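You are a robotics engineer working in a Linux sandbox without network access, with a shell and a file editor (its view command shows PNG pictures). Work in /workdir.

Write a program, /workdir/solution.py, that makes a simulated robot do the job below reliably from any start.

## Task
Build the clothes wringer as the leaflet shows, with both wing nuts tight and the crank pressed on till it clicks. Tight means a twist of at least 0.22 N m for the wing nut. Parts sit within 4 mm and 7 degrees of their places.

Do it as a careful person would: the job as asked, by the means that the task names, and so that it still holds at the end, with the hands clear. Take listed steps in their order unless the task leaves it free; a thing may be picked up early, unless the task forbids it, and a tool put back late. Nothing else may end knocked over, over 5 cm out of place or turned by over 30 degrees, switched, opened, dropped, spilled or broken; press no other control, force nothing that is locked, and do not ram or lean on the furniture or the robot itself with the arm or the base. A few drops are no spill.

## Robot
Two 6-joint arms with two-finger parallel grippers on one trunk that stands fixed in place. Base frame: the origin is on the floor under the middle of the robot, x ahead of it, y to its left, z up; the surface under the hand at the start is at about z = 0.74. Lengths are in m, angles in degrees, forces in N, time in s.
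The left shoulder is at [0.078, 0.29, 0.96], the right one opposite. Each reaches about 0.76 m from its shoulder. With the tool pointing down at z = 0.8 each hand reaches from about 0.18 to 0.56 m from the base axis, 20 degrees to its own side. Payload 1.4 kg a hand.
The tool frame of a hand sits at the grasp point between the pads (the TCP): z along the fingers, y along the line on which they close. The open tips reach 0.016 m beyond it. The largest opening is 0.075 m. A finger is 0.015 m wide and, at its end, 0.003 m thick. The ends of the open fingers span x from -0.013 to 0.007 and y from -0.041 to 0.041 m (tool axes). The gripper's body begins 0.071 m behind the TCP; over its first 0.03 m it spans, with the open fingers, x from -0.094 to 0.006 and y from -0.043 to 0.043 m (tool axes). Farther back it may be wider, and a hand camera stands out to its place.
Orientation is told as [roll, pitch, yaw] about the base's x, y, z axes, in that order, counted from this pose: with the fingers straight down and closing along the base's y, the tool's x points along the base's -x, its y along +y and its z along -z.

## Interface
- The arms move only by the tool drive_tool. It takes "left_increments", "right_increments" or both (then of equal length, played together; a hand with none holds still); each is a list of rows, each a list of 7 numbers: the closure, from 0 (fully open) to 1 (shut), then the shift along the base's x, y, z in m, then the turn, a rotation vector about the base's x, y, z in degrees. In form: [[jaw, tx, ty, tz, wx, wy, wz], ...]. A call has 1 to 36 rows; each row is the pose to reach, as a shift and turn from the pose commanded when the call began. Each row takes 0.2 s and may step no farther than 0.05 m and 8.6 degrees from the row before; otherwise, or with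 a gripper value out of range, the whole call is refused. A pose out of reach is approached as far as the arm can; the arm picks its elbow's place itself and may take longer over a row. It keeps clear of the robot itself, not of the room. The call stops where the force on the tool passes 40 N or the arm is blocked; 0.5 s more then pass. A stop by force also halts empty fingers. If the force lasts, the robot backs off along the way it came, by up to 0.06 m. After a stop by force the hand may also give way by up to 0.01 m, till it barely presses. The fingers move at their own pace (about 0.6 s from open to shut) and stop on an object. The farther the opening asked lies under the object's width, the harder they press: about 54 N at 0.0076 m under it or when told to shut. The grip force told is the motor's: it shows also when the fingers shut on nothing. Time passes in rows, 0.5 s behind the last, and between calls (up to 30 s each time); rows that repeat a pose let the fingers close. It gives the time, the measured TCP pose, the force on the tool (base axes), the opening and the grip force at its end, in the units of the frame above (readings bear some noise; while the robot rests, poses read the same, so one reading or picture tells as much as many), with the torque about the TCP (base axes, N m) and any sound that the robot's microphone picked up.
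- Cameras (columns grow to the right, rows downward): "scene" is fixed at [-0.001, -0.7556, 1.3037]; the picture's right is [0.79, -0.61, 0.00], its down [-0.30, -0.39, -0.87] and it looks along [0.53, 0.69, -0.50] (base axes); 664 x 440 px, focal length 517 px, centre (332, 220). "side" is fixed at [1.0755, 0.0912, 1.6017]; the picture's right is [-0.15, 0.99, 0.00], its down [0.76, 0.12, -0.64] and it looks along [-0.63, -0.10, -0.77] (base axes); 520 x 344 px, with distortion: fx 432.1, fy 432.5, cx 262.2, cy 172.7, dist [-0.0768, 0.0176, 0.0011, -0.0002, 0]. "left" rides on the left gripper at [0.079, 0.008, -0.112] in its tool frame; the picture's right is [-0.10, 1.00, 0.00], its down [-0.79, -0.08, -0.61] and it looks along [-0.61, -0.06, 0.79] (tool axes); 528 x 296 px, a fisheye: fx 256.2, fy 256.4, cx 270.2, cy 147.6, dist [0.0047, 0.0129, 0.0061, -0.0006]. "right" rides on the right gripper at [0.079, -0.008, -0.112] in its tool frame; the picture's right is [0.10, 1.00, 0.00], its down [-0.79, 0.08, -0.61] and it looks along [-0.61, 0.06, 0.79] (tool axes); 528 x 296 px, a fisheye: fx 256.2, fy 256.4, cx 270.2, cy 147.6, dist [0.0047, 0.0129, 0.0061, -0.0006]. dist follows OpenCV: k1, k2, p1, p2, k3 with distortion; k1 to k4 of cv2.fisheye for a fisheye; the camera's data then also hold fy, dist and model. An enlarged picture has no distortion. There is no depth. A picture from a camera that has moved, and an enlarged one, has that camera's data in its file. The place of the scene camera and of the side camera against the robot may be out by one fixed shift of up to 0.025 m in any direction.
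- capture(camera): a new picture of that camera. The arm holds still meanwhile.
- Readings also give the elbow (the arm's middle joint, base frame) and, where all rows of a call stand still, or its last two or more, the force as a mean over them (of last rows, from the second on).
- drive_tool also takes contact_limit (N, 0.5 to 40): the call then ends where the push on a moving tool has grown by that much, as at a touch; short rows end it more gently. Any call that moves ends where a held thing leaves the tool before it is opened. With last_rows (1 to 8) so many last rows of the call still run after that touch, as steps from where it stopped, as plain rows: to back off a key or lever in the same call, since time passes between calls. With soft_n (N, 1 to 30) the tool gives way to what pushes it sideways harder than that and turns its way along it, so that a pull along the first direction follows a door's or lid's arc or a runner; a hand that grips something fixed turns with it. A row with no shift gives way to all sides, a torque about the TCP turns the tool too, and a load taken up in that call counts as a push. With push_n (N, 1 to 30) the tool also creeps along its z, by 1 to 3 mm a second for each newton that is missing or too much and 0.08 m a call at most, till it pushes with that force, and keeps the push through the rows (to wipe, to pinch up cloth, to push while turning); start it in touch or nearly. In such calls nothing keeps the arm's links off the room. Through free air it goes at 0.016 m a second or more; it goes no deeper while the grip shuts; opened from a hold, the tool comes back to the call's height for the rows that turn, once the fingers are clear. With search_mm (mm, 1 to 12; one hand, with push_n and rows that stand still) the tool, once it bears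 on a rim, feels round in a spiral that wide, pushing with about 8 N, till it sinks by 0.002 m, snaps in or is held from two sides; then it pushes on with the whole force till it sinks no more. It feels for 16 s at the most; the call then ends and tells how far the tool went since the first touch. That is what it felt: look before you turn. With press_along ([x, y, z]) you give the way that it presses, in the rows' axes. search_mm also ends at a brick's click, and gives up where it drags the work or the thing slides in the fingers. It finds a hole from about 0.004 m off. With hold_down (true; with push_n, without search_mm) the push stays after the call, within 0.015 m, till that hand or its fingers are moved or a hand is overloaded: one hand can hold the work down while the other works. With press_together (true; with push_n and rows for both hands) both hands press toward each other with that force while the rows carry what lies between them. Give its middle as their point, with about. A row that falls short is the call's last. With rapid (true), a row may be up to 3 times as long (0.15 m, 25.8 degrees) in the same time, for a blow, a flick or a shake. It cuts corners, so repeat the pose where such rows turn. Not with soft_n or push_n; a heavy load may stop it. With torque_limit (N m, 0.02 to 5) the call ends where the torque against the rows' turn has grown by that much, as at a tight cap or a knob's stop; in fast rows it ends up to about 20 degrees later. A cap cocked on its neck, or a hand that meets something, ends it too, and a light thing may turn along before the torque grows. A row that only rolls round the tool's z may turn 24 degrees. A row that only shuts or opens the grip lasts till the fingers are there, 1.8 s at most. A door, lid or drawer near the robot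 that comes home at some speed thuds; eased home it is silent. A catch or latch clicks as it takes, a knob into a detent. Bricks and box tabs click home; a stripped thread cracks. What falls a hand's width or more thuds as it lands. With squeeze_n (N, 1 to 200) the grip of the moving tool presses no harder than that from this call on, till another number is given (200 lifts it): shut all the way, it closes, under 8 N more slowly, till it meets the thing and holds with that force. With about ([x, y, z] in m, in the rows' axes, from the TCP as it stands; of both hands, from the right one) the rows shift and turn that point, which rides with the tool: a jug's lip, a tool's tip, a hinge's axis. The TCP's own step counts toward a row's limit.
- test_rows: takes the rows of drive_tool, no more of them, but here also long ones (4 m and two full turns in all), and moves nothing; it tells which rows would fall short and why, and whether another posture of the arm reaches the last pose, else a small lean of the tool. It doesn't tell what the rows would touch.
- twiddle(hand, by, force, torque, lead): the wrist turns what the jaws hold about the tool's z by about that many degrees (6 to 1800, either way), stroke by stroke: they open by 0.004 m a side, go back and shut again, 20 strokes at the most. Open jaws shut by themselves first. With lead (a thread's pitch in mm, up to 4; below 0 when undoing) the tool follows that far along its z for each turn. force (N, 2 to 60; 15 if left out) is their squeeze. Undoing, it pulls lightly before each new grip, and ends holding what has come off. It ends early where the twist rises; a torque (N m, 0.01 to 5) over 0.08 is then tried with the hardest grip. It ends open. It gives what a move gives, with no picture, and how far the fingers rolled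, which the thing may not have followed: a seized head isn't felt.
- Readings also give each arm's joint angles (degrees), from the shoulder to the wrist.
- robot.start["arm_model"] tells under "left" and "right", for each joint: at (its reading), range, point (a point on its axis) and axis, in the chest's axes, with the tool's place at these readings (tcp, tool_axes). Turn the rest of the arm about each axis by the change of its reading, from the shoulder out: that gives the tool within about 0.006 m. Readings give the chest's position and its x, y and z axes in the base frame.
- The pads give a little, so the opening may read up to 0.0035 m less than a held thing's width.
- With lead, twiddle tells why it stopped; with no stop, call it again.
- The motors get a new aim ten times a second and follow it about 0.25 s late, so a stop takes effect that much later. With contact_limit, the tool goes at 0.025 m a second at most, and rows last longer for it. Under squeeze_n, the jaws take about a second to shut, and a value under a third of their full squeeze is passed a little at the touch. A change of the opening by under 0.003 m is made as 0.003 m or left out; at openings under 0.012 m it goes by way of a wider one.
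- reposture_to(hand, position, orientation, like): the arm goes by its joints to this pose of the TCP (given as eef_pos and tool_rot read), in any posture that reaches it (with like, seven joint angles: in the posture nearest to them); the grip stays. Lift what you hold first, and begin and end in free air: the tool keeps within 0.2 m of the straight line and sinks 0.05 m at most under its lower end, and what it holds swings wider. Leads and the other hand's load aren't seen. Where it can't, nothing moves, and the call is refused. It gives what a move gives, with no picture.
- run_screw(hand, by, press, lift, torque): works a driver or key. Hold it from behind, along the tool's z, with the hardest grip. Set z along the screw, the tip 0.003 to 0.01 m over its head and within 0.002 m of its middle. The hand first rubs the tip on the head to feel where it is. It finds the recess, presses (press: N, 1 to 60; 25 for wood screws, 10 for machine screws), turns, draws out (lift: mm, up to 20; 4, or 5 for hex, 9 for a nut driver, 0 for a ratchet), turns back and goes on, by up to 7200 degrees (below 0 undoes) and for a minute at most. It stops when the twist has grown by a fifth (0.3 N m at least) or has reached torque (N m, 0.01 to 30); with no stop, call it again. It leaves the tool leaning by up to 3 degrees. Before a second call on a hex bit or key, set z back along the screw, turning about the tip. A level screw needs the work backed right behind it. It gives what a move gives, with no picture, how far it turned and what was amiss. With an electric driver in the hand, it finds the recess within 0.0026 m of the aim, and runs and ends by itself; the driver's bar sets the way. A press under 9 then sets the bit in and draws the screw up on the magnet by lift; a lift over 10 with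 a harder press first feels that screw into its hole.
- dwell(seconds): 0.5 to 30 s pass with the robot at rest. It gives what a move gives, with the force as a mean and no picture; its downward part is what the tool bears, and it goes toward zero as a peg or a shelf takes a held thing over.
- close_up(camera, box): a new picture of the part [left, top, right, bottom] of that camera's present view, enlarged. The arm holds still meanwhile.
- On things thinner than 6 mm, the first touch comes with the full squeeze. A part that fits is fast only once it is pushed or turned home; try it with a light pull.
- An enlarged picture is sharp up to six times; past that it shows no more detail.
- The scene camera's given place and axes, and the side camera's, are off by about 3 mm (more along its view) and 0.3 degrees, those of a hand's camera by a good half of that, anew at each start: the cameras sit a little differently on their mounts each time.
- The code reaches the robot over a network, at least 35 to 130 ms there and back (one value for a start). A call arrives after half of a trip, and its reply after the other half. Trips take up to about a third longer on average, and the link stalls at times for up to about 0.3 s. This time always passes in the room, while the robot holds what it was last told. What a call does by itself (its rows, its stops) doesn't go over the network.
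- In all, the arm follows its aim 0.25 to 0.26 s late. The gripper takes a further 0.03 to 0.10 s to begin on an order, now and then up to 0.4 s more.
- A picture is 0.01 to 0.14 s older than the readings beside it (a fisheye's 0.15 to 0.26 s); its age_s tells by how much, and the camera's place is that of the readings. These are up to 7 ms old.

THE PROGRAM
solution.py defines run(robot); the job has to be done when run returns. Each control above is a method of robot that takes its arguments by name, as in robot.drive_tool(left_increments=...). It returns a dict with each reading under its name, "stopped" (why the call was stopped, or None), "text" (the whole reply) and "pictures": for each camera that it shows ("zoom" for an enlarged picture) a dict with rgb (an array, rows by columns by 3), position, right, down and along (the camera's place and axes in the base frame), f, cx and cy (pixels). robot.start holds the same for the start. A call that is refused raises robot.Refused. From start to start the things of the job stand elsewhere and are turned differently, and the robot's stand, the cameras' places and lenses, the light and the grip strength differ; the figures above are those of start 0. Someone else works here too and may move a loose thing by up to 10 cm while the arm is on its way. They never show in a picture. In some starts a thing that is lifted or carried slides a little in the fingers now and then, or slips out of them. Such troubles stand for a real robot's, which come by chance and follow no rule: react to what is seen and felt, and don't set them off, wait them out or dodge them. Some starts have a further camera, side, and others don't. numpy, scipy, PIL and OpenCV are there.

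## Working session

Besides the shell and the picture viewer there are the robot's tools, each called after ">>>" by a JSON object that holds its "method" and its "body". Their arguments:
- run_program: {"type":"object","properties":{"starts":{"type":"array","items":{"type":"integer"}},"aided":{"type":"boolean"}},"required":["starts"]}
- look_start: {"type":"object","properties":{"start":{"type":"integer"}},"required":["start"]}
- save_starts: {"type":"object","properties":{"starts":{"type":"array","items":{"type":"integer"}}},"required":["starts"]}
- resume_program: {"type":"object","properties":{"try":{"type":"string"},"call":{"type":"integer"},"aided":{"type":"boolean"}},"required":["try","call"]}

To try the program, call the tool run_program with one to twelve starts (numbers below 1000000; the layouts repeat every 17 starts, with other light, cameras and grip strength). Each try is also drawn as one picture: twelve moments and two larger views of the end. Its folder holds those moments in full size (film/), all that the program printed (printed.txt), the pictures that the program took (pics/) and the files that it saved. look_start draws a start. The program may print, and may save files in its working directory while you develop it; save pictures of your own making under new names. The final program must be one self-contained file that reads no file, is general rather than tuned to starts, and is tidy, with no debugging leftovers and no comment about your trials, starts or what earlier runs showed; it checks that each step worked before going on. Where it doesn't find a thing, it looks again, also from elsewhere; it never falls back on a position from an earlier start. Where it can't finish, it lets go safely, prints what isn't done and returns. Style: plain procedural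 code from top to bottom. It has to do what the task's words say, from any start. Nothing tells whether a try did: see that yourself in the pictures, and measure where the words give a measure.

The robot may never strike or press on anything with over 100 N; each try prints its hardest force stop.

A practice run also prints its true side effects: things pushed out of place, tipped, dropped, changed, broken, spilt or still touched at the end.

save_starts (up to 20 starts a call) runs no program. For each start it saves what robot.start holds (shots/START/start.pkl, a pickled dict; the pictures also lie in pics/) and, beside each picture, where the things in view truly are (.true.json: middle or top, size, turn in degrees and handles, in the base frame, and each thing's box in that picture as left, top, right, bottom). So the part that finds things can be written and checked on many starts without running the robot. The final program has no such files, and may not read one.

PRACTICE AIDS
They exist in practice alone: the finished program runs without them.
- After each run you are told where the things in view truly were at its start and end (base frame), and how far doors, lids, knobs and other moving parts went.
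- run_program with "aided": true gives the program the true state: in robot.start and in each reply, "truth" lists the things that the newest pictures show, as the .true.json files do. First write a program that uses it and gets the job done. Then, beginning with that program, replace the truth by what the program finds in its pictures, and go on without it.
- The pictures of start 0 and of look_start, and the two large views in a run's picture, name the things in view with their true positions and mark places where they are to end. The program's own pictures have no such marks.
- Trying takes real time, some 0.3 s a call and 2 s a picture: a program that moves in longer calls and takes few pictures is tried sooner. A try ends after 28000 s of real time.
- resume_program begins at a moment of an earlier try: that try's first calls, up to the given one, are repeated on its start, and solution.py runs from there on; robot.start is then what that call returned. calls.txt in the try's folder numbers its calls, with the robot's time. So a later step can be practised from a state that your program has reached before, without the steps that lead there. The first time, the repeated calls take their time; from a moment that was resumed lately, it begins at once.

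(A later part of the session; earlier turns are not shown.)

```bash
cd /workdir; cat src/40_arms.py src/70_survey.py; grep -n "STAND" src/*.py
```

```text
# ---------------------------------------------------------------- the arms and what is known of the cell

cell = SimpleNamespace()

OPENING = 0.075
TOOL_DOWN = np.diag([-1.0, 1.0, -1.0])
LINKS = ((0, 0, 0), (0.02, 0, 0), (0, 0, 0.264), (0, 0, 0.2524), (0, 0, 0.0738), (0, 0, 0.1665))
AXES = (Z, Y, Y, Y, -X, Z)
TCP_ASIDE = 0.044
JOINT_LOW = np.array([-120, -85, 4, -74, -82, -118])
JOINT_HIGH = np.array([120, 115, 158, 101, 82, 118])
LAG = np.array([0.28, 0.75, 0.45, 0.25, 0.48, 0.38])
PLAY = 0.15
STIFFNESS = np.radians([80, 80, 80, 10, 10, 10])
HAND_WEIGHT = 0.4
MIDDLING = np.array([0, 25, 80, 45, 0, 0])


def link_poses(arm, joints):
    """The poses of the arm's foot and its six links, for one posture or many; the last is the tool's."""
    poses = [pose(arm.foot + 0 * joints[..., :3])]
    for link, axis, angle in zip(LINKS, AXES, joints.T):
        poses.append(poses[-1] @ pose(link, rot(axis, angle)))
    return poses[:-1] + [poses[-1] @ pose(TCP_ASIDE * X)]


def tool_at(arm, joints):
    return link_poses(arm, joints)[-1]


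def joints_for(arm, tools):
    """The joint angles for one or many tool poses; out of reach, the elbow's angle is negative."""
    x, z = tools[..., :3, 0], tools[..., :3, 2]
    centre = tools[..., :3, 3] - TCP_ASIDE * x - LINKS[5][2] * z - arm.foot
    heading = np.arctan2(centre[..., 1], centre[..., 0])
    out = np.stack([np.cos(heading), np.sin(heading), 0 * heading], -1)
    swing = np.arcsin((z * np.cross(Z, out)).sum(-1).clip(-1, 1))
    pitch = np.arctan2((z * out).sum(-1), z[..., 2]) % (2 * np.pi)
    reach = (centre * out).sum(-1) - LINKS[1][0] - LINKS[4][2] * np.sin(pitch)
    height = centre[..., 2] - LINKS[4][2] * np.cos(pitch)
    upper, fore = LINKS[2][2], LINKS[3][2]
    bend = (reach ** 2 + height ** 2 - upper ** 2 - fore ** 2) / (2 * upper * fore)
    elbow = np.where(bend < 1, np.arccos(bend.clip(-1, 1)), 1 - bend)
    shoulder = np.arctan2(reach, height) - np.arctan2(fore * np.sin(elbow), upper + fore * np.cos(elbow))
    unrolled = np.cos(pitch)[..., None] * out - np.sin(pitch)[..., None] * Z
    roll = np.arctan2((x * np.cross(z, unrolled)).sum(-1), (x * unrolled).sum(-1))
    return np.degrees(np.stack([heading, shoulder, elbow, pitch - shoulder - elbow, swing, roll], -1))


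def leeway(joints):
    """Degrees to the nearest joint limit; near a stretched elbow they count less."""
    room = np.minimum(joints - JOINT_LOW, JOINT_HIGH - joints)
    return np.minimum(room.min(-1), (joints[..., 2] - 14) / 2)


def tool_pose(position, tilt=0, yaw=0, roll=0):
    """A tool pose that points down, rolled about itself, tilted away from the robot and then turned."""
    return pose(position, rot(Z, yaw) @ rot(Y, -tilt) @ rot(Z, roll) @ TOOL_DOWN)


def take_readings(reply):
    cell.sounds += reply['text'].partition('heard:')[2].partition('\n')[0]
    for arm in cell.arms:
        angles = Rotation.from_euler('xyz', reply[arm.name + '_tool_rot'], degrees=True)
        arm.reading = pose(reply[arm.name + '_eef_pos'], angles.as_matrix() @ TOOL_DOWN)
        arm.joints = joints_for(arm, arm.reading)
        arm.width = reply[arm.name + '_gripper_width']
        arm.force = np.array(reply[arm.name + '_wrist_force'])
        arm.torque = np.array(reply[arm.name + '_torque'])


def other_arm(arm):
    return cell.arms[arm is cell.arms[0]]


# The motors' readings miss the true poses. A Kalman filter learns a small twist of every link of both arms
# from the pictures. It also holds the errors of the frame's pose and of the subject, the part in work.

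ARM_ERRORS = 59
FRAME_ERRORS = slice(2 * ARM_ERRORS, 2 * ARM_ERRORS + 6)
SUBJECT_ERRORS = slice(2 * ARM_ERRORS + 6, 2 * ARM_ERRORS + 12)
LOCAL_DOUBT = np.r_[[1.2 * MM] * 3, [np.radians(0.25)] * 3]


def arm_doubts():
    """The sizes expected of the links' twists, of the joints' sag and play and of what these leave unexplained."""
    twists = [np.r_[[2 * MM] * 3, np.radians((0.5 if link < 4 else 1.5) + 1.5 * np.abs(axis))]
              for link, axis in enumerate((0 * Z, *AXES))]
    return np.r_[np.concatenate(twists), np.radians([0.2, 0.2, 0.5, 0.5, 0.5] + [PLAY] * 6), LOCAL_DOUBT]


def carried(place, point):
    """Turns a twist in the axes of a pose into the shift of a point and the turn, in base axes."""
    axes = place[..., :3, :3]
    return np.block([[axes, np.cross(axes, (point - place[..., :3, 3])[..., None], axis=-2)], [0 * axes, axes]])


def error_effects(arm, joints, point):
    """How each of the arm's errors shifts a point that rides with the tool, and turns the tool."""
    links = link_poses(arm, joints)
    effects = [carried(link, point) for link in links]
    origins = np.array([link[..., :3, 3] for link in links])
    hinges = np.stack([effect[..., 3:] @ axis for effect, axis in zip(effects[1:], AXES)], -1)
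    masses = ((1.4, origins[2:4].mean(0)), (1.0, origins[3:5].mean(0)), (1.2, origins[5:].mean(0)))
    for joint in range(1, 6):
        load = sum(mass * np.cross(centre - origins[joint + 1], -9.8 * Z) for mass, centre in masses[min(joint - 1, 2):])
        effects.append(hinges[..., [joint]] * (load * hinges[..., 3:, joint]).sum(-1)[..., None, None])
    return np.concatenate(effects + [hinges * arm.play, carried(pose(origins[6]), point)], -1)


def true_pose(arm, reading=None):
    reading = arm.reading if reading is None else reading
    error = error_effects(arm, joints_for(arm, reading), reading[..., :3, 3]) @ cell.errors[arm.errors]
    return moved(reading, error[..., :3], np.degrees(error[..., 3:]))


def reading_for(arm, true):
    reading = true
    for _ in range(4):
        reading = moved(reading, *difference(true, true_pose(arm, reading)))
    return reading


def postures_for(arm, trues):
    """The joint angles for many true poses, roughly: the arm's errors are taken for mere offsets of its joints."""
    return joints_for(arm, trues) + MIDDLING - joints_for(arm, true_pose(arm, tool_at(arm, MIDDLING)))


def age_errors():
    """The unexplained part of an arm's error fades as the arm leaves the posture where it was seen."""
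    for arm in cell.arms:
        kept = np.exp(-np.linalg.norm(arm.joints - arm.seen_joints) / 100 - 0.02)
        local = np.arange(arm.errors.stop - 6, arm.errors.stop)
        cell.errors[local] *= kept
        cell.doubt[local] *= kept
        cell.doubt[:, local] *= kept
        cell.doubt[local, local] += (1 - kept ** 2) * LOCAL_DOUBT ** 2
        arm.seen_joints = arm.joints


def set_doubt(errors, spread):
    cell.doubt[errors] = cell.doubt[:, errors] = 0
    cell.doubt[errors, errors] = spread


def make_thing(kind, place, holder=None):
    """A part's pose is kept relative to its holder: an arm, the frame, or none for a loose part.

    Home is where it last lay, borne the weight (N) with which it hangs on a hand.
    """
    return SimpleNamespace(kind=kind, model=FRAME if kind == 'frame' else MODELS[kind], pose=place, holder=holder,
                           home=place, borne=0.0, spins=np.zeros(len(COILS)))


def place_of(thing):
    if thing.holder is None:
        return thing.pose
    return (cell.frame.pose if thing.holder is cell.frame else true_pose(thing.holder)) @ thing.pose


def hand_over(thing, holder):
    """Keeps the thing where it is, but relative to another holder."""
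    place = place_of(thing)
    thing.pose, thing.holder = np.eye(4), holder
    thing.pose = inverse(place_of(thing)) @ place


def held_by(holder):
    return [thing for thing in cell.things if thing.holder is holder]


def bodies_of(things):
    return [(thing.model, place_of(thing)) for thing in things]


def gripper(width):
    return [(FINGERS[side], pose(side * width / 2 * Y)) for side in (1, -1)] + [(HAND, np.eye(4)), (CAMERA, np.eye(4))]


def arm_bodies(arm, tool=None, width=None):
    """The gripper, the wrist and the forearm, as they are or as they would be at a true pose."""
    links = link_poses(arm, arm.joints if tool is None else postures_for(arm, tool))
    tool, width = (true_pose(arm), arm.width) if tool is None else (tool, width)
    return [(model, tool @ offset) for model, offset in gripper(width)] + [(WRIST, links[4]), (FOREARM, links[3])]


def set_up(robot):
    cell.robot, cell.mishaps = robot, (RuntimeError, ValueError, IndexError, robot.Refused)
    cell.arms = [SimpleNamespace(name=name, side=side, foot=np.array([0.06, 0.3 * side, 0]) + robot.start['chest position'],
                                 errors=slice(number * ARM_ERRORS, (number + 1) * ARM_ERRORS), sag=np.zeros(6),
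                                 play=np.zeros(6), thrusts=[], tried=[])
                 for number, (name, side) in enumerate((('left', 1), ('right', -1)))]
    cell.sounds = ''
    take_readings(robot.start)
    for arm in cell.arms:
        arm.lens = robot.start['pictures'][arm.name]
        arm.mount = inverse(arm.reading) @ make_view(arm.lens).pose
        arm.command = arm.sent = arm.reading
        arm.opening, arm.seen_joints = min(arm.width, OPENING), arm.joints
    cell.doubt = np.diag(np.r_[arm_doubts(), arm_doubts(), np.zeros(12)] ** 2)
    cell.errors = np.zeros(len(cell.doubt))
    cell.frame, cell.subject, cell.things, cell.fixtures = None, None, [], [(STAND, np.eye(4))]
    cell.table, cell.lost = 0.74, {kind: [] for kind in MODELS}


def frame_in(view, yaws):
    """The best pose and score of the frame in a view of the whole table."""
    places = candidates(view, 'frame', turned([UPRIGHT], *yaws), cell.table, (0.25, -0.36), (0.85, 0.36))
    fits = [refine([view], [(FRAME, place)], apply(place, FRAME.centre), spread_of(0.015, (0.3, 0.3, 4)), (6, 4, 3))
            for place in places]
    return max(((fit.motion @ place, fit.score) for fit, place in zip(fits, places)), key=lambda entry: entry[1])


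def in_frame(*point):
    return apply(cell.frame.pose, point)


def sight_frame(arm, bearing, leans=(50, 60, 40)):
    """Measures the frame, and with it the arm, from a good way off."""
    middle = in_frame(0, 0.04 * arm.side, 0.09)
    bearings = 180 - arm.side * (bearing + np.array([0, -15, 15, -30]))
    return look_from(arm, middle, 0.36, directions(leans, bearings)) and observe(snap(arm, middle, 0.17), cell.frame, 25)


def find_frame():
    """Finds the frame roughly with a fixed camera, then exactly with both hands' cameras."""
    cell.frame = make_thing('frame', np.eye(4))
    cameras = [name for name in ('scene', 'side') if name in cell.robot.start['pictures']]
    for camera, yaws in [('scene', (-18, 19, 6))] + [(name, (-90, 90, 6)) for name in cameras]:
        height, width = cell.robot.start['pictures'][camera]['rgb'].shape[:2]
        view = make_view(cell.robot.close_up(camera=camera, box=[0, 0, width, height])['pictures']['zoom'])
        place, score = frame_in(view, yaws)
        if score > 0.5:
            put_frame(place, 0.025)
            cell.things = [cell.frame]
        for arm in cell.arms:
            park(arm)
        if score > 0.5 and all([calibrate(arm) for arm in cell.arms]):
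            cell.fixtures.append((LEAFLET, cell.frame.pose))
            return
    raise RuntimeError('the frame was not found')


def regain_frame():
    """Measures the frame from afar, and finds it anew if it has been moved."""
    for arm in sorted(cell.arms, key=lambda arm: len(held_by(arm))):
        for bearing in (30, 0):
            if look_from(arm, in_frame(0, 0, 0.09), 0.42, directions((45, 55, 35), 180 - arm.side * (bearing + np.array([0, -15, 15])))):
                view = snap(arm, in_frame(0, 0, 0.09), 0.24)
                if observe(view, cell.frame, 7):
                    return
                place, score = frame_in(view, (yaw_of(cell.frame.pose) - 24, yaw_of(cell.frame.pose) + 25, 6))
                believed = cell.frame.pose
                put_frame(place, 6 * MM)
                if observe(view, cell.frame, 8):
                    return
                cell.frame.pose = believed
        park(arm)
    raise RuntimeError('the frame was not found again')


def put_frame(place, doubt):
    cell.frame.pose = pose((*place[:2, 3], cell.table), rot(Z, yaw_of(place)))
    set_doubt(FRAME_ERRORS, spread_of((doubt, doubt, doubt / 8), (0.05, 0.05, 1)))


def yaw_of(place):
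    return np.degrees(np.arctan2(place[1, 0], place[0, 0]))


def calibrate(arm):
    set_jaws(arm, OPENING)
    find_fingers(arm)
    seen = sum(sight_frame(arm, bearing) for bearing in (50, 5))
    park(arm)
    return seen > 0


def views_of(arm, point, distance, radius, leans, bearing):
    """A list with one view of a point from above, or an empty one if the camera can't get there."""
    if not look_from(arm, point, distance, directions(leans, 180 - arm.side * (bearing + np.array([0, -20, 20, -45, 45, 80])))):
        return []
    view = snap(arm, point, radius)
    observe(view, cell.frame, 8)
    return [view]


def survey():
    """Finds the loose parts, which are laid out beside the frame and before it."""
    beside, before = [], []
    for arm in cell.arms:
        beside.append(views_of(arm, in_frame(-0.08, 0.31 * arm.side, 0.02), 0.47, 0.25, (35, 45, 25), 10)
                      + views_of(arm, in_frame(-0.17, 0.29 * arm.side, 0.02), 0.34, 0.17, (20, 30, 10), -10))
        before += views_of(arm, in_frame(-0.17, 0.12 * arm.side, 0.02), 0.3, 0.115, (20, 30, 10), 30)
        before += views_of(arm, in_frame(-0.17, 0, 0.02), 0.3, 0.115, (30, 20, 40), 50)
        park(arm)
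    for view in sum(beside, before):
        update_view(view)
    find_large_parts([(in_frame(-0.165, 0, 0), before)], ['parts board'], 0.06)
    for board in cell.things[1:]:
        board.pose = resting(board.kind, rot(Z, yaw_of(board.pose)), middle_of(board), cell.table)
    find_large_parts([(in_frame(-0.07, 0.32 * arm.side, 0), views) for arm, views in zip(cell.arms, beside)], LARGE_PARTS, 0.17)
    find_small_parts(before, SMALL_PARTS)
    for kind in SMALL_PARTS + LARGE_PARTS:
        search(kind)


def forget_gone(views):
    """Forgets the loose parts that the views should show but don't."""
    for thing in held_by(None):
        if thing.kind in SMALL_PARTS + LARGE_PARTS:
            others = bodies_of(other for other in cell.things if other is not thing)
            middle = apply(thing.pose, thing.model.centre)
            showing = [view for view in views if in_picture(view, project(view, middle), 60)
                       and view.f * thing.model.size / np.linalg.norm(middle - view.pose[:3, 3]) > 28
                       and not screened(others + view.screens, view.pose[:3, 3], middle[None])[0]]
            if len(showing) > 1 and not any(weigh([view], thing.kind, thing.pose, others, False).sightings for view in showing):
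                forget(thing)


def forget(thing):
    cell.lost[thing.kind].append(middle_of(thing))
    cell.things = [other for other in cell.things if other is not thing]
    cell.subject = None


def search(kind):
    """Looks for a lacking kind of part over all the table in reach, from where it was last seen outward."""
    distance, radius, step = (0.3, 0.125, 0.15) if kind in SMALL_PARTS else (0.42, 0.23, 0.27)
    near = np.r_[[in_frame(-0.17, 0, 0), *cell.lost[kind]][-1][:2], cell.table + 0.02]
    spots = block(np.arange(0.19 + step / 2, 0.72, step), np.arange(-0.54, 0.6, step), near[2:])
    for spot in [near, *spots[np.argsort(np.linalg.norm(spots - near, axis=1))]]:
        if not lacking(kind):
            break
        arm = min(cell.arms, key=lambda arm: np.linalg.norm(arm.foot - spot) + len(held_by(arm)))
        park(other_arm(arm))
        views = views_of(arm, spot, distance, radius, (20, 30, 10, 45), -10) + views_of(arm, spot, distance, radius, (35, 45, 25), 50)
        forget_gone(views)
        if kind in SMALL_PARTS:
            for toppled in (False, True):
                find_small_parts(views, SMALL_PARTS, toppled)
        else:
            find_large_parts([(spot, views)], LARGE_PARTS, 0.17, True)
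src/20_models.py:137:STAND = stand_model()
src/40_arms.py:204:    cell.frame, cell.subject, cell.things, cell.fixtures = None, None, [], [(STAND, np.eye(4))]
src/50_motion.py:161:    return clearance([(FOREARM, np.eye(4))], links[3], [(STAND, np.eye(4))], 0.02) + 5 * MM
src/60_sight.py:35:    view.screens = [(model, tool @ offset) for model, offset in gripper(view.width)[:3]] + view.other_arm + [(STAND, np.eye(4))]
src/75_grips.py:151:    costs = np.where(flips, np.inf, grips.costs) + 5 * hidden(STAND, apply(place, thing.model.centre) - 0.015 * X, eyes)
```

```bash
cd /workdir; ls runs | tr '\n' ' '; echo; tail -70 runs/052_start92/out.txt | grep -v " fit " | cut -c1-200
```

```text
002_start0 003_start0 004_start0 005_start0 005_start6 006_start14 007_start1 008_start1 009_start1 010_start15 010_start2 010_start6 010_start7 010_start8 010_start9 011_start0 012_start0 013_start0 014_start0 015_start0 016_start0 017_start0 018_start0 019_start0 020_start0 021_start0 022_start0 023_start0 024_start0 025_start0 026_start0 027_start0 028_start0 029_start0 030_start0 031_start0 032_start0 033_start0 034_start0 035_start0 036_start0 037_start0 038_start2 038_start4 038_start9 039_start2 040_start2 041_start17 041_start18 041_start19 041_start23 041_start25 041_start26 042_start34 042_start35 042_start36 042_start37 042_start38 042_start39 042_start40 042_start41 042_start42 042_start43 043_start34 044_start34 045_start34 049_start61 049_start63 049_start66 049_start69 049_start70 049_start72 049_start76 049_start81 049_start82 049_start84 049_start90 049_start94 050_start61 050_start63 050_start66 050_start69 050_start70 050_start72 050_start76 050_start81 050_start82 050_start84 050_start90 050_start94 052_start102 052_start71 052_start74 052_start75 052_start79 052_start80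 052_start83 052_start85 052_start88 052_start91 052_start92 052_start96 
[1224 2506s]  M r UNSEEN  L5 [   1.1 -173.    89.1] [-0. -0.  0.] v [2.4]  F 
[1224 2506s]  sits False [[-0.0, -5.0, 0.0]]
[1225 2512s]  post r True [ -53.5 -358.2  134.1]
[1227 2512s]  M r UNSEEN  L5 [   1.1 -173.    89.1] [ 0.  0. -0.] v [2.4]  F 
[1227 2512s]  sits False [[-0.0, -5.0, -0.0]]
[1230 2527s]  post l True [-246.5   -8.3  148.6]
[1232 2527s]  M l UNSEEN  L5 [   1.1 -173.    89.1] [ 0. -0. -0.] v [2.4]  F 
[1232 2527s]  sits False [[0.0, -5.0, -0.0]]
crank: the crank is not in its seat
[1232 2527s] RECOVER
[1236 2542s] SEARCH crank
crank: a crank is missing
Giving up: the crank could not be fitted
Not done: crank
[1290 2775s] END wall 5923 cpu 974
```

```bash
cd /workdir; grep -v " fit " runs/052_start92/out.txt | awk -F'[][ ]' '($2>=1040 && $2<=1150) || /^[a-z]/' | cut -c1-220 | tail -60; sed -n 120,156p src/20_models.py; cat dev/hooks.py | head -150
```

```text
pinned bearing: the pinned bearing is not where it was
pinned bearing: the pinned bearing is not where it was
pinned bearing: the pinned bearing is not where it was
feed board: the right arm was stopped: stopped in row 5 (right hand): the held thing left the tool; the commanded pose is now the measured one
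feed board: the feed board has slipped out of the fingers
feed board: the feed board is not seen in the hand
feed board: the feed board was missed by the fingers, which shut to 0 mm
[1043 2026s]  M lr   L5 [ 56.8   0.1 101.4] [ 0.2 -0.6 -0.3] v [0.6 0.5]  F [-3. -1.  2.]
[1049 2033s]  M lr   L0 [55.9  1.2 96.6] [ 0.3  0.1 -0.1] v [0.6 0.6]  F 
[1049 2033s]  sits True [[-0.5, 1.2, 0.2], [-0.7, 1.2, -1.1]]
[1049 2033s]  ended at [55.9  1.2 96.6] [  0.2   -0.44 179.94]
[1049 2033s] == CK feed board wall 4751 cpu 602
[1051 2046s] TAKE l feed board [-56.2 377.   21.7] w46 tilt21 yaw0 [  0. -30.   7.]
[1060 2060s]  took 45.2  [ 0.  -0.7  1.1] [-0.4  0.   0. ]
[1062 2062s] PASS [378.2  -3.1 886.8] [-23.51  40.73  56.77] tilt49 yaw-92
[1064 2071s] TAKE r feed board [-224.7   40.2  151. ] w10 tilt46 yaw46 [-10.  40.   5.]
[1074 2087s]  took 9.6  [ 0.1 -0.6  0. ] [0.  0.  0.1]
[1079 2095s] INSERT r feed board [-56.5   0.   97. ] h1 tilt89 yaw-10
[1082 2102s]  M r UNSEEN  L32 [-55.7   2.2 130.9] [-0.2 -0.2  0.1] v [6.9 7.1]  F [-2. -2. -0.]
[1083 2112s]  post l True [-159.2   59.8  429.1]
[1084 2112s]  M l  NOFRAME L32 [-56.4   3.9 131.1] [-0.1 -0.1  0.6] v [1.6 1.8]  F [-2. -2.  0.]
[1085 2112s]  M l   L32 [-55.6   7.7 131.4] [-0.3  0.3  0.6] v [0.6 1.4]  F [-2. -2.  0.]
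[1086 2122s]  post l True [-226.9  292.1  322.5]
[1087 2122s]  M l   L32 [-55.4   7.6 131.2] [-0.2  0.3  0.5] v [0.6 1.1]  F [-2. -1.  0.]
[1089 2122s]  M l   L32 [-55.8   7.3 131.2] [-0.3  0.3  0.5] v [0.5 0.6]  F [-2. -1.  0.]
[1090 2127s]  settle r [-0.3  0.   1.1] [ 0.1 -0.1  0. ]
[1093 2127s]  M rl   L19 [-56.1  -0.2 116. ] [-0.  -0.1  0.1] v [0.6 0.6]  F [-1. -1.  0.]
[1097 2132s]  M rl   L5 [-56.3   0.1 101.7] [ 0.  -0.1  0.2] v [0.5 0.5]  F [-1. -2.  0.]
[1103 2139s]  M rl   L0 [-55.1  -2.1  95.2] [-0.5 -0.8 -0.1] v [0.9 0.9]  F 
[1103 2139s]  sits True [[1.6, -2.1, -3.0], [1.2, -2.1, -0.6]]
[1103 2139s]  ended at [-55.1  -2.1  95.2] [-0.55 -0.85 -0.09]
[1103 2139s] == CK feed board wall 4962 cpu 638
[1103 2139s] FIND_SHAFT
[1111 2164s] TAKE r crank [-179.4 -237.4   20.1] w21 tilt45 yaw-1 [  0.  -28.  -54.5]
[1119 2180s]  took 21.0  [0.2 0.3 0. ] [ 0.   0.  -0.3]
[1121 2182s] PASS [390.8 118.7 863.3] [ 46.59 173.87  -0.  ] tilt90 yaw11
[1124 2192s] TAKE l crank [-220.1  141.8  150.4] w21 tilt32 yaw-124 [0. 4. 0.]
[1133 2204s]  took 21.3  [ 0.  -0.6 -0.2] [0.1 0.  0. ]
[1139 2216s] PASS [408.3  94.1 871.3] [ 69.18 119.82 -28.65] tilt52 yaw-99
[1141 2224s] TAKE r crank [-223.6  139.7  149.4] w21 tilt79 yaw79 [  0.  -40.  -54.5]
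[1149 2236s]  took 20.7  [-0.4  0.8  0.3] [ 0.2 -0.   0.3]
crank: the right arm was stopped: stopped in row 13 (right hand): the held thing left the tool; the commanded pose is now the measured one
crank: the crank has slipped out of the fingers
crank: a crank is missing
crank: the crank is not in its seat
crank: a crank is missing

def camera_model():
    """A hand's camera on its stalk, in tool axes."""
    return make_model([block((-16, 70), (-12, 12), (-126, -114)),
                       prism([(63, -121), (83, -105.5), (98, -125), (78, -140.5)], -21, 21, axis=1)], 2.5)


def stand_model():
    """The robot's platform, its mast and the feet of its arms in the base frame, with the berth that the arms give them."""
    feet = [lathe([(865, 62), (1030, 58)], (65, y), sides=8) for y in (300, -300)]
    return make_model([block((-100, 168), (-470, 470), (770, 865)), block((-100, 10), (-50, 50), (865, 1500)), *feet], 8)


FRAME = frame_model()
FINGERS = {side: finger_model(side) for side in (1, -1)}
HAND = hand_model()
CAMERA = camera_model()
STAND = stand_model()
WRIST = make_model([block((-40, 38), (-38, 38), (-38, 110)), block((-104, -40), (-36, 36), (25, 112))], 5)
FOREARM = make_model([block((-85, 42), (-42, 42), (-35, 225))], 6)
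LEAFLET = make_model([prism([(115, 0), (265, 290), (400, 290), (400, 0)], -290, 290, axis=1)], 12)
COILS = [spring_model(spin) for spin in range(0, 360, 30)]
WEIGHTS = {'grey roller': 4.6, 'cream roller': 4.5, 'bridge': 1.1, 'feed board': 0.6, 'drip pan': 1.25, 'crank': 0.55}
MODELS = {
    'drip pan': pan_model(),
    'bottom bearing': bearing_model(20, 1, 0),
    'tall bearing': bearing_model(45, 1, 1),
    'pinned bearing': bearing_model(18, 0, 1, [lathe([(18, 5), (28.8, 5), (32, 3.6)])]),
    'grey roller': roller_model(True),
    'cream roller': roller_model(False),
    'spring': COILS[0],
    'bridge': plank_model(56, 12, (20.7, -20.7)),
    'feed board': plank_model(46, 10, (0,)),
    'wing nut': nut_model(),
    'crank': crank_model(),
    'parts board': make_model([block((-60, 60), (-166, 166), (0, 8))], 2.5),
}cat: dev/hooks.py: No such file or directory
```

```bash
cd /workdir; ls dev; ls runs/052_start92 runs/052_start92/st | head -40; grep -v " fit " runs/052_start92/out.txt | grep -n -A12 "took 20.7" | cut -c1-250; sed -n 1148,1160p runs/052_start92/calls.txt | cut -c1-400; grep -c "left the tool" runs/0{49,50,52}_*/out.txt
```

```text
arm_err.py
arm_fit.py
armerr.pkl
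build.py
cal_big.py
cal_board.py
cal_frame.py
cal_frame2.py
cal_pan.py
cal_small.py
cal_spring.py
cal_spring2.py
dims.py
dims2.py
dry.sh
e1.py
e2.py
e3.py
e4.py
e5.py
ex.py
fake.py
fake2.py
fing.py
fing2.py
fk.py
frameP.pkl
hook.py
hook2.py
ins.py
kin.py
kin_.py
lg.sh
ov.py
play.py
prune.py
se.py
sheet.py
sl.py
src_046
src_048
src_049
src_051
src_pre047
ss.py
st.py
stat.py
sub.py
sv.py
t1.py
t10.py
t11.py
t12.py
t13.py
t14.py
t15.py
t16.py
t17.py
t18.py
t19.py
t2.py
t20.py
t21.py
t22.py
t23.py
t24.py
t25.py
t3.py
t4.py
t5.py
t6.py
t7.py
t8.py
t9.py
tools.py
tri.py
x1.py
x2.py
x3.py
x4.py
x5.py
x6.py
x7.py
x8.py
x9.py
runs/052_start92:
calls.txt
film
film.png
out.txt
ov
printed.txt
sag.txt
solution.py
st

runs/052_start92/st:
0254.pkl
0257.pkl
0258.pkl
0260.pkl
0261.pkl
0262.pkl
0264.pkl
0265.pkl
0266.pkl
0268.pkl
0269.pkl
0270.pkl
0273.pkl
0274.pkl
0275.pkl
0281.pkl
0282.pkl
0285.pkl
0286.pkl
0287.pkl
0289.pkl
0290.pkl
0291.pkl
0294.pkl
0296.pkl
0298.pkl
0303.pkl
0306.pkl
442:[1149 2236s]  took 20.7  [-0.4  0.8  0.3] [ 0.2 -0.   0.3]
443-[1154 2244s] INSERT r crank [   1.1 -168.    89.1] h6 tilt67 yaw42
444-[1155 2248s] STOPPED stopped in row 13 (right hand): the held thing left the tool; the commanded pose is now the measured one
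445-[1155 2248s] SOUND heard: thud
446-crank: the right arm was stopped: stopped in row 13 (right hand): the held thing left the tool; the commanded pose is now the measured one
447-[1155 2248s] RECOVER
448-[1156 2249s] SOUND heard: thud, thud, thud
449-crank: the crank has slipped out of the fingers
450-[1157 2250s] RECOVER
451-[1161 2256s] SEARCH crank
452-crank: a crank is missing
453-[1214 2473s] RECOVER
454-[1222 2506s]  post r True [ -57.  -358.2  136.8]
1148 2234.2 s close_up
1149 2235.6 s drive_tool
1150 2236.4 s drive_tool
1151 2237.8 s drive_tool
1152 2240.5 s drive_tool
1153 2243.7 s drive_tool
1154 2243.9 s close_up
1155 2248.4 s drive_tool
1156 2249.4 s drive_tool
1157 2250.5 s drive_tool
1158 2251.6 s drive_tool
1159 2252.6 s drive_tool
1160 2256.2 s drive_tool
runs/049_start61/out.txt:0
runs/049_start63/out.txt:0
runs/049_start66/out.txt:0
runs/049_start69/out.txt:0
runs/049_start70/out.txt:0
runs/049_start72/out.txt:4
runs/049_start76/out.txt:0
runs/049_start81/out.txt:2
runs/049_start82/out.txt:0
runs/049_start84/out.txt:0
runs/049_start90/out.txt:0
runs/049_start94/out.txt:0
runs/050_start61/out.txt:0
runs/050_start63/out.txt:0
runs/050_start66/out.txt:0
runs/050_start69/out.txt:0
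runs/050_start70/out.txt:0
runs/050_start72/out.txt:0
runs/050_start76/out.txt:0
runs/050_start81/out.txt:0
runs/050_start82/out.txt:0
runs/050_start84/out.txt:0
runs/050_start90/out.txt:0
runs/050_start94/out.txt:0
runs/052_start102/out.txt:0
runs/052_start71/out.txt:2
runs/052_start74/out.txt:0
runs/052_start75/out.txt:0
runs/052_start79/out.txt:0
runs/052_start80/out.txt:0
runs/052_start83/out.txt:0
runs/052_start85/out.txt:0
runs/052_start88/out.txt:0
runs/052_start91/out.txt:2
runs/052_start92/out.txt:4
runs/052_start96/out.txt:2
```

```bash
cd /workdir; cat dev/build.py; cat dev/prune.py; cat dev/dry.sh; cat dev/fake.py
```

```text
import sys,glob
# usage: build.py final | [experiment.py] [resume-checkpoint]
src=''.join(open(f).read() for f in sorted(glob.glob('/workdir/src/*.py')))
args=sys.argv[1:]
if args!=['final']:
    src+=open('/workdir/dev/hook.py').read()+open('/workdir/dev/hook2.py').read()
    ck=[a for a in args if ':' in a];R=None
    if ck:
        run,n=ck[0].split(':');R=glob.glob('/workdir/runs/%s*/st/*%04d.pkl'%(run,int(n)));R=sorted(R)[-1];print(R)
    src+=f'RESUME={R!r}\n'
    for a in args:
        if a.endswith('.py'): src+=open('/workdir/dev/'+a).read()
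compile(src,'solution.py','exec');open('/workdir/solution.py','w').write(src)
# prune.py RUN : keeps only the states near troubles
import sys,glob,re,os,shutil
for d in glob.glob(f'/workdir/runs/{sys.argv[1]}*'):
    last=0;keep=[]
    for l in open(d+'/out.txt'):
        m=re.match(r'\[(\d+) ',l)
        if m: last=int(m[1])
        elif re.match('[a-z ]+: ',l): keep.append(last)
    keep+= [int(a.split(':')[1]) for a in sys.argv[2:] if d.endswith('start'+a.split(':')[0])]
    for f in glob.glob(d+'/st/[0-9]*.pkl'):
        n=int(f[-8:-4])
        if not any(k-45<n<k+25 for k in keep): os.remove(f)
    shutil.rmtree(d+'/pics',ignore_errors=True)
#!/bin/bash
# dry.sh a b S1 S2 : dry runs of two layouts
export OMP_NUM_THREADS=1 OPENBLAS_NUM_THREADS=1; a=$1; b=$2; shift; shift
for s in "$@"; do python3 -u /workdir/dev/fake.py $s $a $b > /tmp/f$s.txt 2>&1 & done; wait
for s in "$@"; do echo "--- $s"; grep -v -E " M | settle|took|ended|sits|push|==" /tmp/f$s.txt | cut -c1-120 | sed -E 's/ +/ /g; s/\[ /[/g'; tail -1 /tmp/f$s.txt; done
# fake.py CKFILE [first last] : kinematic dry run of the planner from a checkpoint
import sys;sys.path.insert(0,'/workdir/dev')
from tools import *
g=everything();globals().update(g)
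def f_drive(arm,commands,pace=.04,**o):
    motor=arm.joints;n=0
    for a,b in zip([arm.command]+list(commands),commands):
        l,an=gap(a,b);n+=int(max(l/pace,an/min(7.5,400*pace)))+1
    for j in joints_for(arm,np.array(commands))-arm.sag: motor=motor.clip(j-LAG,j+LAG)
    follow_play(arm,commands);arm.command=commands[-1]
    if leeway(motor)<-1: log('  !! leeway',motor)
    arm.joints=motor;arm.reading=tool_at(arm,motor);arm.width=arm.opening if arm.opening>0 else FK.width
    DEV.calls+=1;DEV.t+=.2*n+.7
FK=SimpleNamespace(width=0)
g['drive']=f_drive
def f_snap(arm,*a): DEV.calls+=1;DEV.t+=.5;return SimpleNamespace(arm=arm)
g['find_spin']=g['find_side']=lambda *a:None;g['snap']=f_snap;g['observe']=lambda *a,**k:True;g['checkpoint']=lambda t:log('==',t,f'cpu {time.process_time():.0f}')
g['more_hooks']()
_t=g['take']
def f_take(arm,thing,grip,*a,**k): FK.width=grip.widths[0];return _t(arm,thing,grip,*a,**k)
g['take']=f_take
FR=SimpleNamespace(Refused=ZeroDivisionError)
def f_tighten(seat): seat.done=True
g['tighten']=lambda s:None;g['sits']=lambda *a:True;g['slide_on']=lambda *a:True;g['push']=lambda *a:setattr(cell,'sounds','snap'*(a[0].side<0));g['regain_frame']=lambda:None;g['start_thread']=lambda *a:True
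_r=restore
def restore(f):
    d=_r(f);cell.robot=FR;return d
if __name__=='__main__':
    f=sys.argv[1];f=f if '/' in f else f'/workdir/ck/{f}.pkl'
    restore(f);cell.seats=leaflet_seats()
    a,b=(map(int,sys.argv[2:4]) if len(sys.argv)>3 else (0,17))
    for k,seat in enumerate(cell.seats[:b]):
        if k<a:
            th=[t for t in held_by(None) if t.kind==seat.kind][0];th.holder,th.pose,seat.part=cell.frame,seat.place,th;seat.done=True
        else:
            try: g['fill'](seat)
            except Exception: traceback.print_exc(limit=-3,file=sys.stdout);dump(dict(cell=vars(cell)),'/tmp/fail.pkl');break
```

```bash
cd /workdir; for r in 049_start72 049_start81 052_start71 052_start91 052_start92 052_start96; do echo "== $r"; grep -v " fit " runs/$r/out.txt | grep -B3 -A12 "STOPPED.*left the tool" | grep -E "TAKE|PASS|INSERT|STOPPED|SOUND|SET|SEARCH|^[a-z]" | cut -c1-130; done; cat dev/tools.py | head -80
```

```text
== 049_start72
[171 303s] TAKE l grey roller [-63.  217.8  33.3] w44 tilt15 yaw-86 [  1.  -20.   -3.9]
[181 316s] INSERT l grey roller [ 0.   0.  89.2] h1 tilt75 yaw2
[182 319s] STOPPED stopped in row 5 (left hand): the held thing left the tool; the commanded pose is now the measured one
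grey roller: the left arm was stopped: stopped in row 5 (left hand): the held thing left the tool; the commanded pose is now the m
grey roller: the grey roller has slipped out of the fingers
[187 324s] SEARCH grey roller
[191 331s] TAKE l grey roller [-125.   177.9   30.7] w44 tilt32 yaw-70 [-2.  20.   3.5]
[202 352s] INSERT l grey roller [ 0.   0.  89.2] h1 tilt75 yaw12
[920 1705s] TAKE l feed board [-240.9  189.4  147.3] w10 tilt76 yaw-76 [  17. -131.    5.]
[935 1728s] PASS [ 376.5 -100.   887.6] [ 68.88  -0.   166.3 ] tilt82 yaw-83
[936 1732s] STOPPED stopped in row 4 (left hand): the held thing left the tool; the commanded pose is now the measured one
feed board: the left arm was stopped: stopped in row 4 (left hand): the held thing left the tool; the commanded pose is now the me
feed board: the feed board has slipped out of the fingers
[941 1739s] SEARCH feed board
[946 1760s] TAKE r feed board [-232.8  155.7   28.1] w46 tilt41 yaw80 [0. 0. 7.]
[958 1776s] PASS [296.9   1.8 888.5] [ 11.78  43.95 -28.43] tilt58 yaw99
[960 1781s] TAKE l feed board [-245.6   87.4  149.1] w10 tilt69 yaw-98 [ 17. 131.   5.]
[974 1802s] INSERT l feed board [56.5  0.  97. ] h9 tilt90 yaw-59
== 049_start81
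[950 1745s] TAKE r feed board [ -53.  -433.3   22.1] w46 tilt30 yaw0 [0. 0. 7.]
[960 1765s] STOPPED stopped in row 6 (right hand): the held thing left the tool; the commanded pose is now the measured one
feed board: the right arm was stopped: stopped in row 6 (right hand): the held thing left the tool; the commanded pose is now the 
feed board: the feed board has slipped out of the fingers
[966 1772s] SEARCH feed board
[971 1782s] TAKE r feed board [ -52.6 -434.5   24.2] w46 tilt50 yaw2 [ 0. 30.  7.]
[981 1803s] PASS [296.5 100.  886.1] [ 0. 45.  0.] tilt60 yaw120
feed board: the feed board is not seen in the hand
[994 1833s] SEARCH feed board
== 052_start71
[713 1311s] TAKE r wing nut [-208.8 -143.8   16.7] w11 tilt22 yaw27 [-2.  10.6  5.5]
[723 1324s] SETDOWN [  58.9 -246.8   13.4] tilt67 yaw13
[724 1330s] STOPPED stopped in row 18 (right hand): the held thing left the tool; the commanded pose is now the measured one
[724 1330s] SOUND heard: thud
wing nut: the right arm was stopped: stopped in row 18 (right hand): the held thing left the tool; the commanded pose is now the m
wing nut: the wing nut has slipped out of the fingers
[730 1338s] SEARCH wing nut
[748 1383s] TAKE r wing nut [ 162.6 -327.2   12. ] w11 tilt41 yaw11 [-1.6  9.9  5.5]
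[763 1414s] TAKE r wing nut [ -45.2 -237.4   17.9] w11 tilt7 yaw-88 [-4.2  9.5  5.5]
[774 1433s] SETDOWN [ -60.3 -244.3   13.4] tilt61 yaw77
== 052_start91
[59 185s] TAKE r drip pan [  -2.9 -235.9   17.6] w1 tilt40 yaw1 [-49.6 -60.   16. ]
[69 197s] INSERT r drip pan [ 0.   0.  12.5] h1 tilt38 yaw81
[70 203s] STOPPED stopped in row 5 (right hand): the held thing left the tool; the commanded pose is now the measured one
drip pan: the right arm was stopped: stopped in row 5 (right hand): the held thing left the tool; the commanded pose is now the me
drip pan: the drip pan has slipped out of the fingers
[76 211s] SEARCH drip pan
[82 224s] TAKE r drip pan [  28.1 -248.1    9.9] w1 tilt20 yaw2 [-49.6 -40.   16. ]
[93 243s] INSERT r drip pan [ 0.   0.  12.5] h1 tilt20 yaw90
== 052_start92
[923 1783s] TAKE r feed board [ -66.3 -428.    22.8] w46 tilt50 yaw0 [0. 0. 7.]
[933 1804s] STOPPED stopped in row 5 (right hand): the held thing left the tool; the commanded pose is now the measured one
feed board: the right arm was stopped: stopped in row 5 (right hand): the held thing left the tool; the commanded pose is now the 
feed board: the feed board has slipped out of the fingers
[939 1811s] SEARCH feed board
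[945 1836s] TAKE l feed board [-57.5 376.9  22.9] w46 tilt51 yaw-0 [0. 0. 7.]
[956 1850s] PASS [296.9  -1.8 886.6] [-11.78  43.95  28.43] tilt63 yaw-91
feed board: the feed board is not seen in the hand
[967 1877s] SEARCH feed board
[1141 2224s] TAKE r crank [-223.6  139.7  149.4] w21 tilt79 yaw79 [  0.  -40.  -54.5]
[1154 2244s] INSERT r crank [   1.1 -168.    89.1] h6 tilt67 yaw42
[1155 2248s] STOPPED stopped in row 13 (right hand): the held thing left the tool; the commanded pose is now the measured one
[1155 2248s] SOUND heard: thud
crank: the right arm was stopped: stopped in row 13 (right hand): the held thing left the tool; the commanded pose is now the meas
[1156 2249s] SOUND heard: thud, thud, thud
crank: the crank has slipped out of the fingers
[1161 2256s] SEARCH crank
crank: a crank is missing
== 052_start96
[739 1330s] SEARCH wing nut
[744 1341s] TAKE r wing nut [-203.1 -140.9   14.8] w11 tilt2 yaw11 [ 1.8 10.6  5.5]
[753 1358s] STOPPED stopped in row 6 (right hand): the held thing left the tool; the commanded pose is now the measured one
wing nut: the right arm was stopped: stopped in row 6 (right hand): the held thing left the tool; the commanded pose is now the me
wing nut: the wing nut has slipped out of the fingers
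[759 1366s] SEARCH wing nut
[764 1377s] TAKE r wing nut [-187.3 -120.1   17.3] w4 tilt40 yaw73 [-14.5   0.   20.1]
[774 1393s] INSERT r wing nut [  20.7 -126.   198. ] h4 tilt38 yaw53
import sys,os,json,glob,pickle,time
def load(*names):
    g={}
    for n in names: exec(compile(open(glob.glob(f'/workdir/src/{n}*.py')[0]).read(),n,'exec'),g)
    return g
import numpy as np,cv2
def pic(run,n):
    f=glob.glob('/workdir/runs/%03d_*/pics/%03d_*.png'%(run,n))[0]
    d=json.load(open(f[:-3]+'json'));d['rgb']=cv2.imread(f)[:,:,::-1].copy();return d
def overlay(G,view,bodies,scale=1.5,screens=(),cols=((0,255,255),(255,0,255),(0,0,255),(255,255,0)),text=''):
    im=cv2.resize(view.rgb[:,:,::-1],None,fx=scale,fy=scale,interpolation=cv2.INTER_CUBIC)
    for k,(m,p) in enumerate(bodies):
        i=G['visible_edges'](view,m,p,list(screens)+[b for j,b in enumerate(bodies) if j!=k],most=3000)
        px=(G['project'](view,G['apply'](p,m.points[i]))+.5)*scale-.5
        for u,v in px: cv2.circle(im,(int(u*16),int(v*16)),12,cols[k%len(cols)],-1,cv2.LINE_AA,4)
    cv2.putText(im,text,(3,14),0,.5,(0,255,0),1)
    return im
def tile(ims,n,out='/workdir/v/s.png'):
    H=max(i.shape[0] for i in ims);W=max(i.shape[1] for i in ims)
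    ims=[cv2.copyMakeBorder(i,0,H-i.shape[0],0,W-i.shape[1],0) for i in ims]
    while len(ims)%n: ims.append(np.zeros_like(ims[0]))
    cv2.imwrite(out,np.vstack([np.hstack(ims[i:i+n]) for i in range(0,len(ims),n)]))
def truth(s):
    T={}
    for f in glob.glob(f'/workdir/shots/{s}/pics/*.true.json'):
        for t in json.load(open(f))['things']: T[(t['name'],tuple(t['centre']))]=t
    return list(T.values())
def everything():
    g={}
    for f in sorted(glob.glob('/workdir/src/*.py'))+['/workdir/dev/hook.py','/workdir/dev/hook2.py']: exec(compile(open(f).read(),f,'exec'),g)
    return g
def rundir(r): return sorted(glob.glob('/workdir/runs/%s*'%r))[-1]
```

```bash
cd /workdir; cat dev/hook.py dev/hook2.py | cut -c1-260
```

```text
# ================= DEV HOOK (not part of the final program)
import sys, os, pickle, time, io, json, traceback
np.set_printoptions(suppress=True, precision=2, linewidth=200)
DEV = SimpleNamespace(calls=0, t=0.0, n=0, pending=None, truth={}, t0=time.time(), quiet=False)
_NAMED = {id(m): k for k, m in {**MODELS, 'FRAME': FRAME, 'HAND': HAND, 'CAMERA': CAMERA, 'STAND': STAND, 'WRIST': WRIST, 'FOREARM': FOREARM, 'LEAFLET': LEAFLET, 'F1': FINGERS[1], 'F-1': FINGERS[-1]}.items()}
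_BYNAME = {**MODELS, 'FRAME': FRAME, 'HAND': HAND, 'CAMERA': CAMERA, 'STAND': STAND, 'WRIST': WRIST, 'FOREARM': FOREARM, 'LEAFLET': LEAFLET, 'F1': FINGERS[1], 'F-1': FINGERS[-1]}
class _P(pickle.Pickler):
    def persistent_id(self, o):
        if o is vars(cell).get('mishaps'): return 'none'
        if isinstance(o, Proxy): return 'robot'
        if isinstance(o, np.ndarray) and o.ndim == 3 and o.dtype == np.float32: return 'none'
        if isinstance(o, np.ndarray) and o.shape == (296, 528, 3): return 'lens'
        return _NAMED.get(id(o))
class _U(pickle.Unpickler):
    def persistent_load(self, k): return np.zeros((296, 528, 3), np.uint8) if k == 'lens' else _BYNAME.get(k)
def dump(o, f):
    with open(f, 'wb') as h: _P(h).dump(o)
def undump(f): return _U(open(f, 'rb')).load()
def restore(f):
    d = undump(f); vars(cell).clear(); vars(cell).update(d['cell']); vars(cell).pop('mishaps', None)
    for a in cell.arms: vars(a).setdefault('tried', []); vars(a).setdefault('thrusts', []); vars(a).setdefault('sent', a.command)
    for t in cell.things: vars(t).setdefault('borne', 0.0); vars(t).setdefault('home', t.pose); vars(t).setdefault('spins', np.zeros(12)); vars(t).setdefault('as_taken', t.pose)
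    vars(cell).setdefault('sounds', ''); vars(cell).setdefault('mishaps', (RuntimeError, ValueError, IndexError))
    vars(cell).setdefault('lost', {k: [] for k in MODELS})
    for v in d.get('views', []):
        v.tones = cv2.GaussianBlur(np.log(v.rgb.astype(np.float32) + 25), (0, 0), 0.7); v.responses = {}
    return d
def fresh_seats():
    old = cell.seats; cell.seats = leaflet_seats()
    for a, b in zip(old, cell.seats): vars(b).update({k: v for k, v in vars(a).items() if k in ('part', 'done', 'goal', 'height', 'aside')})
def log(*a): print(f'[{DEV.calls} {DEV.t:.0f}s]', *a)
def mm(v): return np.round(np.asarray(v) * 1e3, 1)
def rel(a, b):
    s, w = difference(a, b); return f'{mm(s)} {np.round(w, 1)}'
TIME_CAP = 3000
class TimeUp(Exception): pass
class Proxy:
    def __init__(s, r): s.r = r; s.start = r.start; s.Refused = r.Refused
    def __getattr__(s, name):
        def f(**k):
            r = getattr(s.r, name)(**k); DEV.calls += 1; DEV.t = r.get('time_s', DEV.t); DEV.reply = r
            if DEV.t > TIME_CAP: raise TimeUp()
            if r.get('truth'): DEV.truth = r['truth']
            if r.get('stopped'): log('STOPPED', r['stopped'])
            for line in r.get('text', '').split('\n'):
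                if any(w in line.lower() for w in ('sound', 'heard', 'click', 'thud', 'crack', 'out of reach')): log('SOUND', line[:200])
            return r
        return f
def draw(view, bodies, text=''):
    im = view.rgb[:, :, ::-1].copy()
    for k, (m, p) in enumerate(bodies):
        i = visible_edges(view, m, p, [b for j, b in enumerate(bodies) if j != k], most=700)
        for u, v in project(view, apply(p, m.points[i])): cv2.circle(im, (int(u * 16), int(v * 16)), 10, ((0, 255, 255), (255, 0, 255), (255, 255, 0), (0, 255, 0))[k % 4], -1, cv2.LINE_AA, 4)
    cv2.putText(im, text, (3, im.shape[0] - 6), 0, .5, (0, 0, 255), 1)
    return im
def flush_view():
    if DEV.pending is not None:
        n, view = DEV.pending; DEV.pending = None
        cv2.imwrite(f'ov/{n:04d}.jpg', draw(view, bodies_of(cell.things), f'{n} {view.arm.name}'), [1, 88])
def _wrap(name, before=None, after=None):
    if name not in globals(): return
    f = globals()[name]
    def g(*a, **k):
        if before: before(*a, **k)
        r = f(*a, **k)
        if after: after(r, *a, **k)
        return r
    globals()[name] = g
def _snapped(view, *a, **k):
    DEV.pending = (DEV.calls, view); dump(dict(cell=vars(cell), views=[view]), f'st/{DEV.calls:04d}.pkl')
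def _fitted(fit, view, thing, *a, **k):
    if not DEV.quiet: log(' fit', view.arm.name[0], thing.kind, f'{fit.score:.2f} n{fit.count:.0f} x{fit.twist @ fit.weight @ fit.twist:.0f} e{fit.evidence:.0f}' + ('' if fit.doubt is cell.doubt else ' BOLD'), mm(fit.twist[:3]), np.round(np.degrees(fit.twist[3
def checkpoint(tag):
    flush_view(); dump(dict(cell=vars(cell), calls=DEV.calls), f'st/ck{DEV.calls:04d}.pkl'); log('== CK', tag, f'wall {time.time() - DEV.t0:.0f} cpu {time.process_time():.0f}')
def hooks():
    _wrap('snap', lambda *a, **k: flush_view(), _snapped)
    _wrap('drive', lambda *a, **k: flush_view())
    _wrap('fit_in', None, _fitted)
    _wrap('settle', None, lambda r, arm, target, *a, **k: log(' settle', arm.name[0], rel(true_pose(arm), target)))
    if 'more_hooks' in globals(): more_hooks()
_run = globals().get('run')
def run(robot):
    sys.stdout = open('out.txt', 'w', buffering=1); os.makedirs('ov', exist_ok=True); os.makedirs('st', exist_ok=True)
    hooks(); robot = Proxy(robot)
    try:
        if RESUME:
            d = restore(RESUME); cell.robot = robot; cell.mishaps += (robot.Refused,); fresh_seats(); DEV.calls = d.get('calls') or int(RESUME[-8:-4])
        globals().get('experiment', _run)(robot)
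    except Exception:
        traceback.print_exc(file=sys.stdout)
    flush_view(); log('END', f'wall {time.time() - DEV.t0:.0f} cpu {time.process_time():.0f}')
def say(T):
    z=T[:3,2];return f'tilt{np.degrees(np.arccos(-z[2])):.0f} yaw{np.degrees(np.arctan2(z[1],z[0])):.0f}'
def inF(T): return mm(apply(inverse(cell.frame.pose),T if T.shape==(3,) else T[:3,3]))
def tilt_of(thing,seat):
    return np.round(min((difference(inverse(cell.frame.pose)@place_of(thing),seat.place@y)[1] for y in symmetries(thing.kind)),key=np.linalg.norm),1)
def vs_truth(thing):
    T=DEV.truth if isinstance(DEV.truth,list) else DEV.truth.get('things',[])
    C=[np.array(t['centre']) for t in T if t['name'].split()[-1]==thing.kind.split()[-1]];F=[np.array(t['centre']) for t in T if 'frame' in t['name']]
    if F: DEV.F=F[0]
    if not C or not hasattr(DEV,'F'): return ''
    m=middle_of(thing)-middle_of(cell.frame)+DEV.F;return 'err'+str(mm(min((m-c for c in C),key=np.linalg.norm)))
def more_hooks():
    _wrap('take',lambda arm,thing,grip:log('TAKE',arm.name[0],thing.kind,inF(middle_of(thing)),f'w{grip.widths[0]*1e3:.0f}',say(place_of(thing)@grip.poses[0]),mm(apply(grip.poses[0],PAD_SPOT))),
          lambda r,arm,thing,grip:log(' took',f'{arm.width*1e3:.1f}',vs_truth(thing),rel(inverse(thing.pose),grip.poses[0])) if r else log(' REPLAN'))
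    _wrap('set_down',lambda arm,thing,place:log('SETDOWN',inF(place),say(place@inverse(thing.pose))))
    _wrap('pass_on',lambda arm,thing,place,grip:log('PASS',mm(place[:3,3]),difference(place,np.eye(4))[1],say(place@inverse(thing.pose))))
    _wrap('insert',lambda arm,thing,seat:log('INSERT',arm.name[0],thing.kind,mm(seat.place[:3,3]),f'h{seat.height*1e3:.0f}',say(cell.frame.pose@seat.goal@inverse(thing.pose))),
          lambda r,arm,thing,seat,*a:log(' ended at',mm(thing.pose[:3,3]),difference(thing.pose,np.eye(4))[1]))
    _wrap('measure',None,lambda r,cams,thing,seat,level,*a:cams and log(' M',''.join(c.name[0] for c in cams),'' if thing.kind in r else 'UNSEEN','' if 'frame' in r else 'NOFRAME',f'L{level*1e3:.0f}',inF(place_of(thing)),tilt_of(thing,seat),'v',np.round([vague
    _wrap('survey',None,lambda r:(log('survey lacks',[k for k in SMALL_PARTS+LARGE_PARTS+('parts board',) if lacking(k)]),checkpoint('survey')))
    _wrap('fill',None,lambda r,seat:checkpoint(seat.kind))
    _wrap('swing',None,lambda r,arm,nut,h,**k:arm.opening==0 and log('  swing',round(h),round(heading_of(arm),1),mm(arm.width),arm.force,arm.torque))
    _wrap('stroke',lambda arm,nut,end:log(' STROKE',mm(nut.pose[:3,3]),round(yaw_of(place_of(nut))),rel(true_pose(arm),swing_pose(nut,heading_of(arm))),round(heading_of(arm))))
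    _wrap('sits',None,lambda r,seat,cams:log(' sits',r,mm(offsets(seat.part,seat,0)).tolist()))
    _wrap('push',None,lambda r,arm,f:log('  push',arm.name[0],np.round(np.linalg.norm(f)),inF(apply(true_pose(arm),FINGERTIPS)),arm.force))
    _wrap('touch',None,lambda r,arm,*a:log('TOUCH',arm.name[0],say(true_pose(arm)),inF(apply(true_pose(arm),FINGERTIPS))))
    _wrap('search',lambda k:lacking(k) and log('SEARCH',k))
    _wrap('rub',lambda arm,thing,seat,r:log(' RUB',mm(r)))
    _wrap('post_camera',None,lambda r,arm,*a:log(' post',arm.name[0],r,inF(eye_of(arm))))
    for name in ('recover','put_away','find_shaft'): _wrap(name,lambda *a,name=name:log(name.upper()))
    _wrap('drive',None,_driven)
    _wrap('route',None,lambda r,arm,goal,worst=0:r is None and worst>1000 and dump(dict(cell=vars(cell),goal=goal,arm=arm),('st' if os.path.isdir('st') else '/tmp')+f'/noway{DEV.calls:04d}.pkl'))
    _wrap('start_thread',None,lambda r,arm,*a:log(' caught',r,arm.force,arm.torque))
def _driven(r,arm,commands,*a,**k):
    if os.path.isdir('st') and not r:
        caller=[f.name for f in traceback.extract_stack(limit=7) if f.name in('settle','follow')]
        if caller and len(commands)>2:
            with open('sag.txt','a') as h: print(caller[-1],arm.side,sum(t.borne for t in held_by(arm)),*np.round(np.r_[arm.joints,joints_for(arm,arm.command),arm.play,arm.sag],3),file=h)
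```

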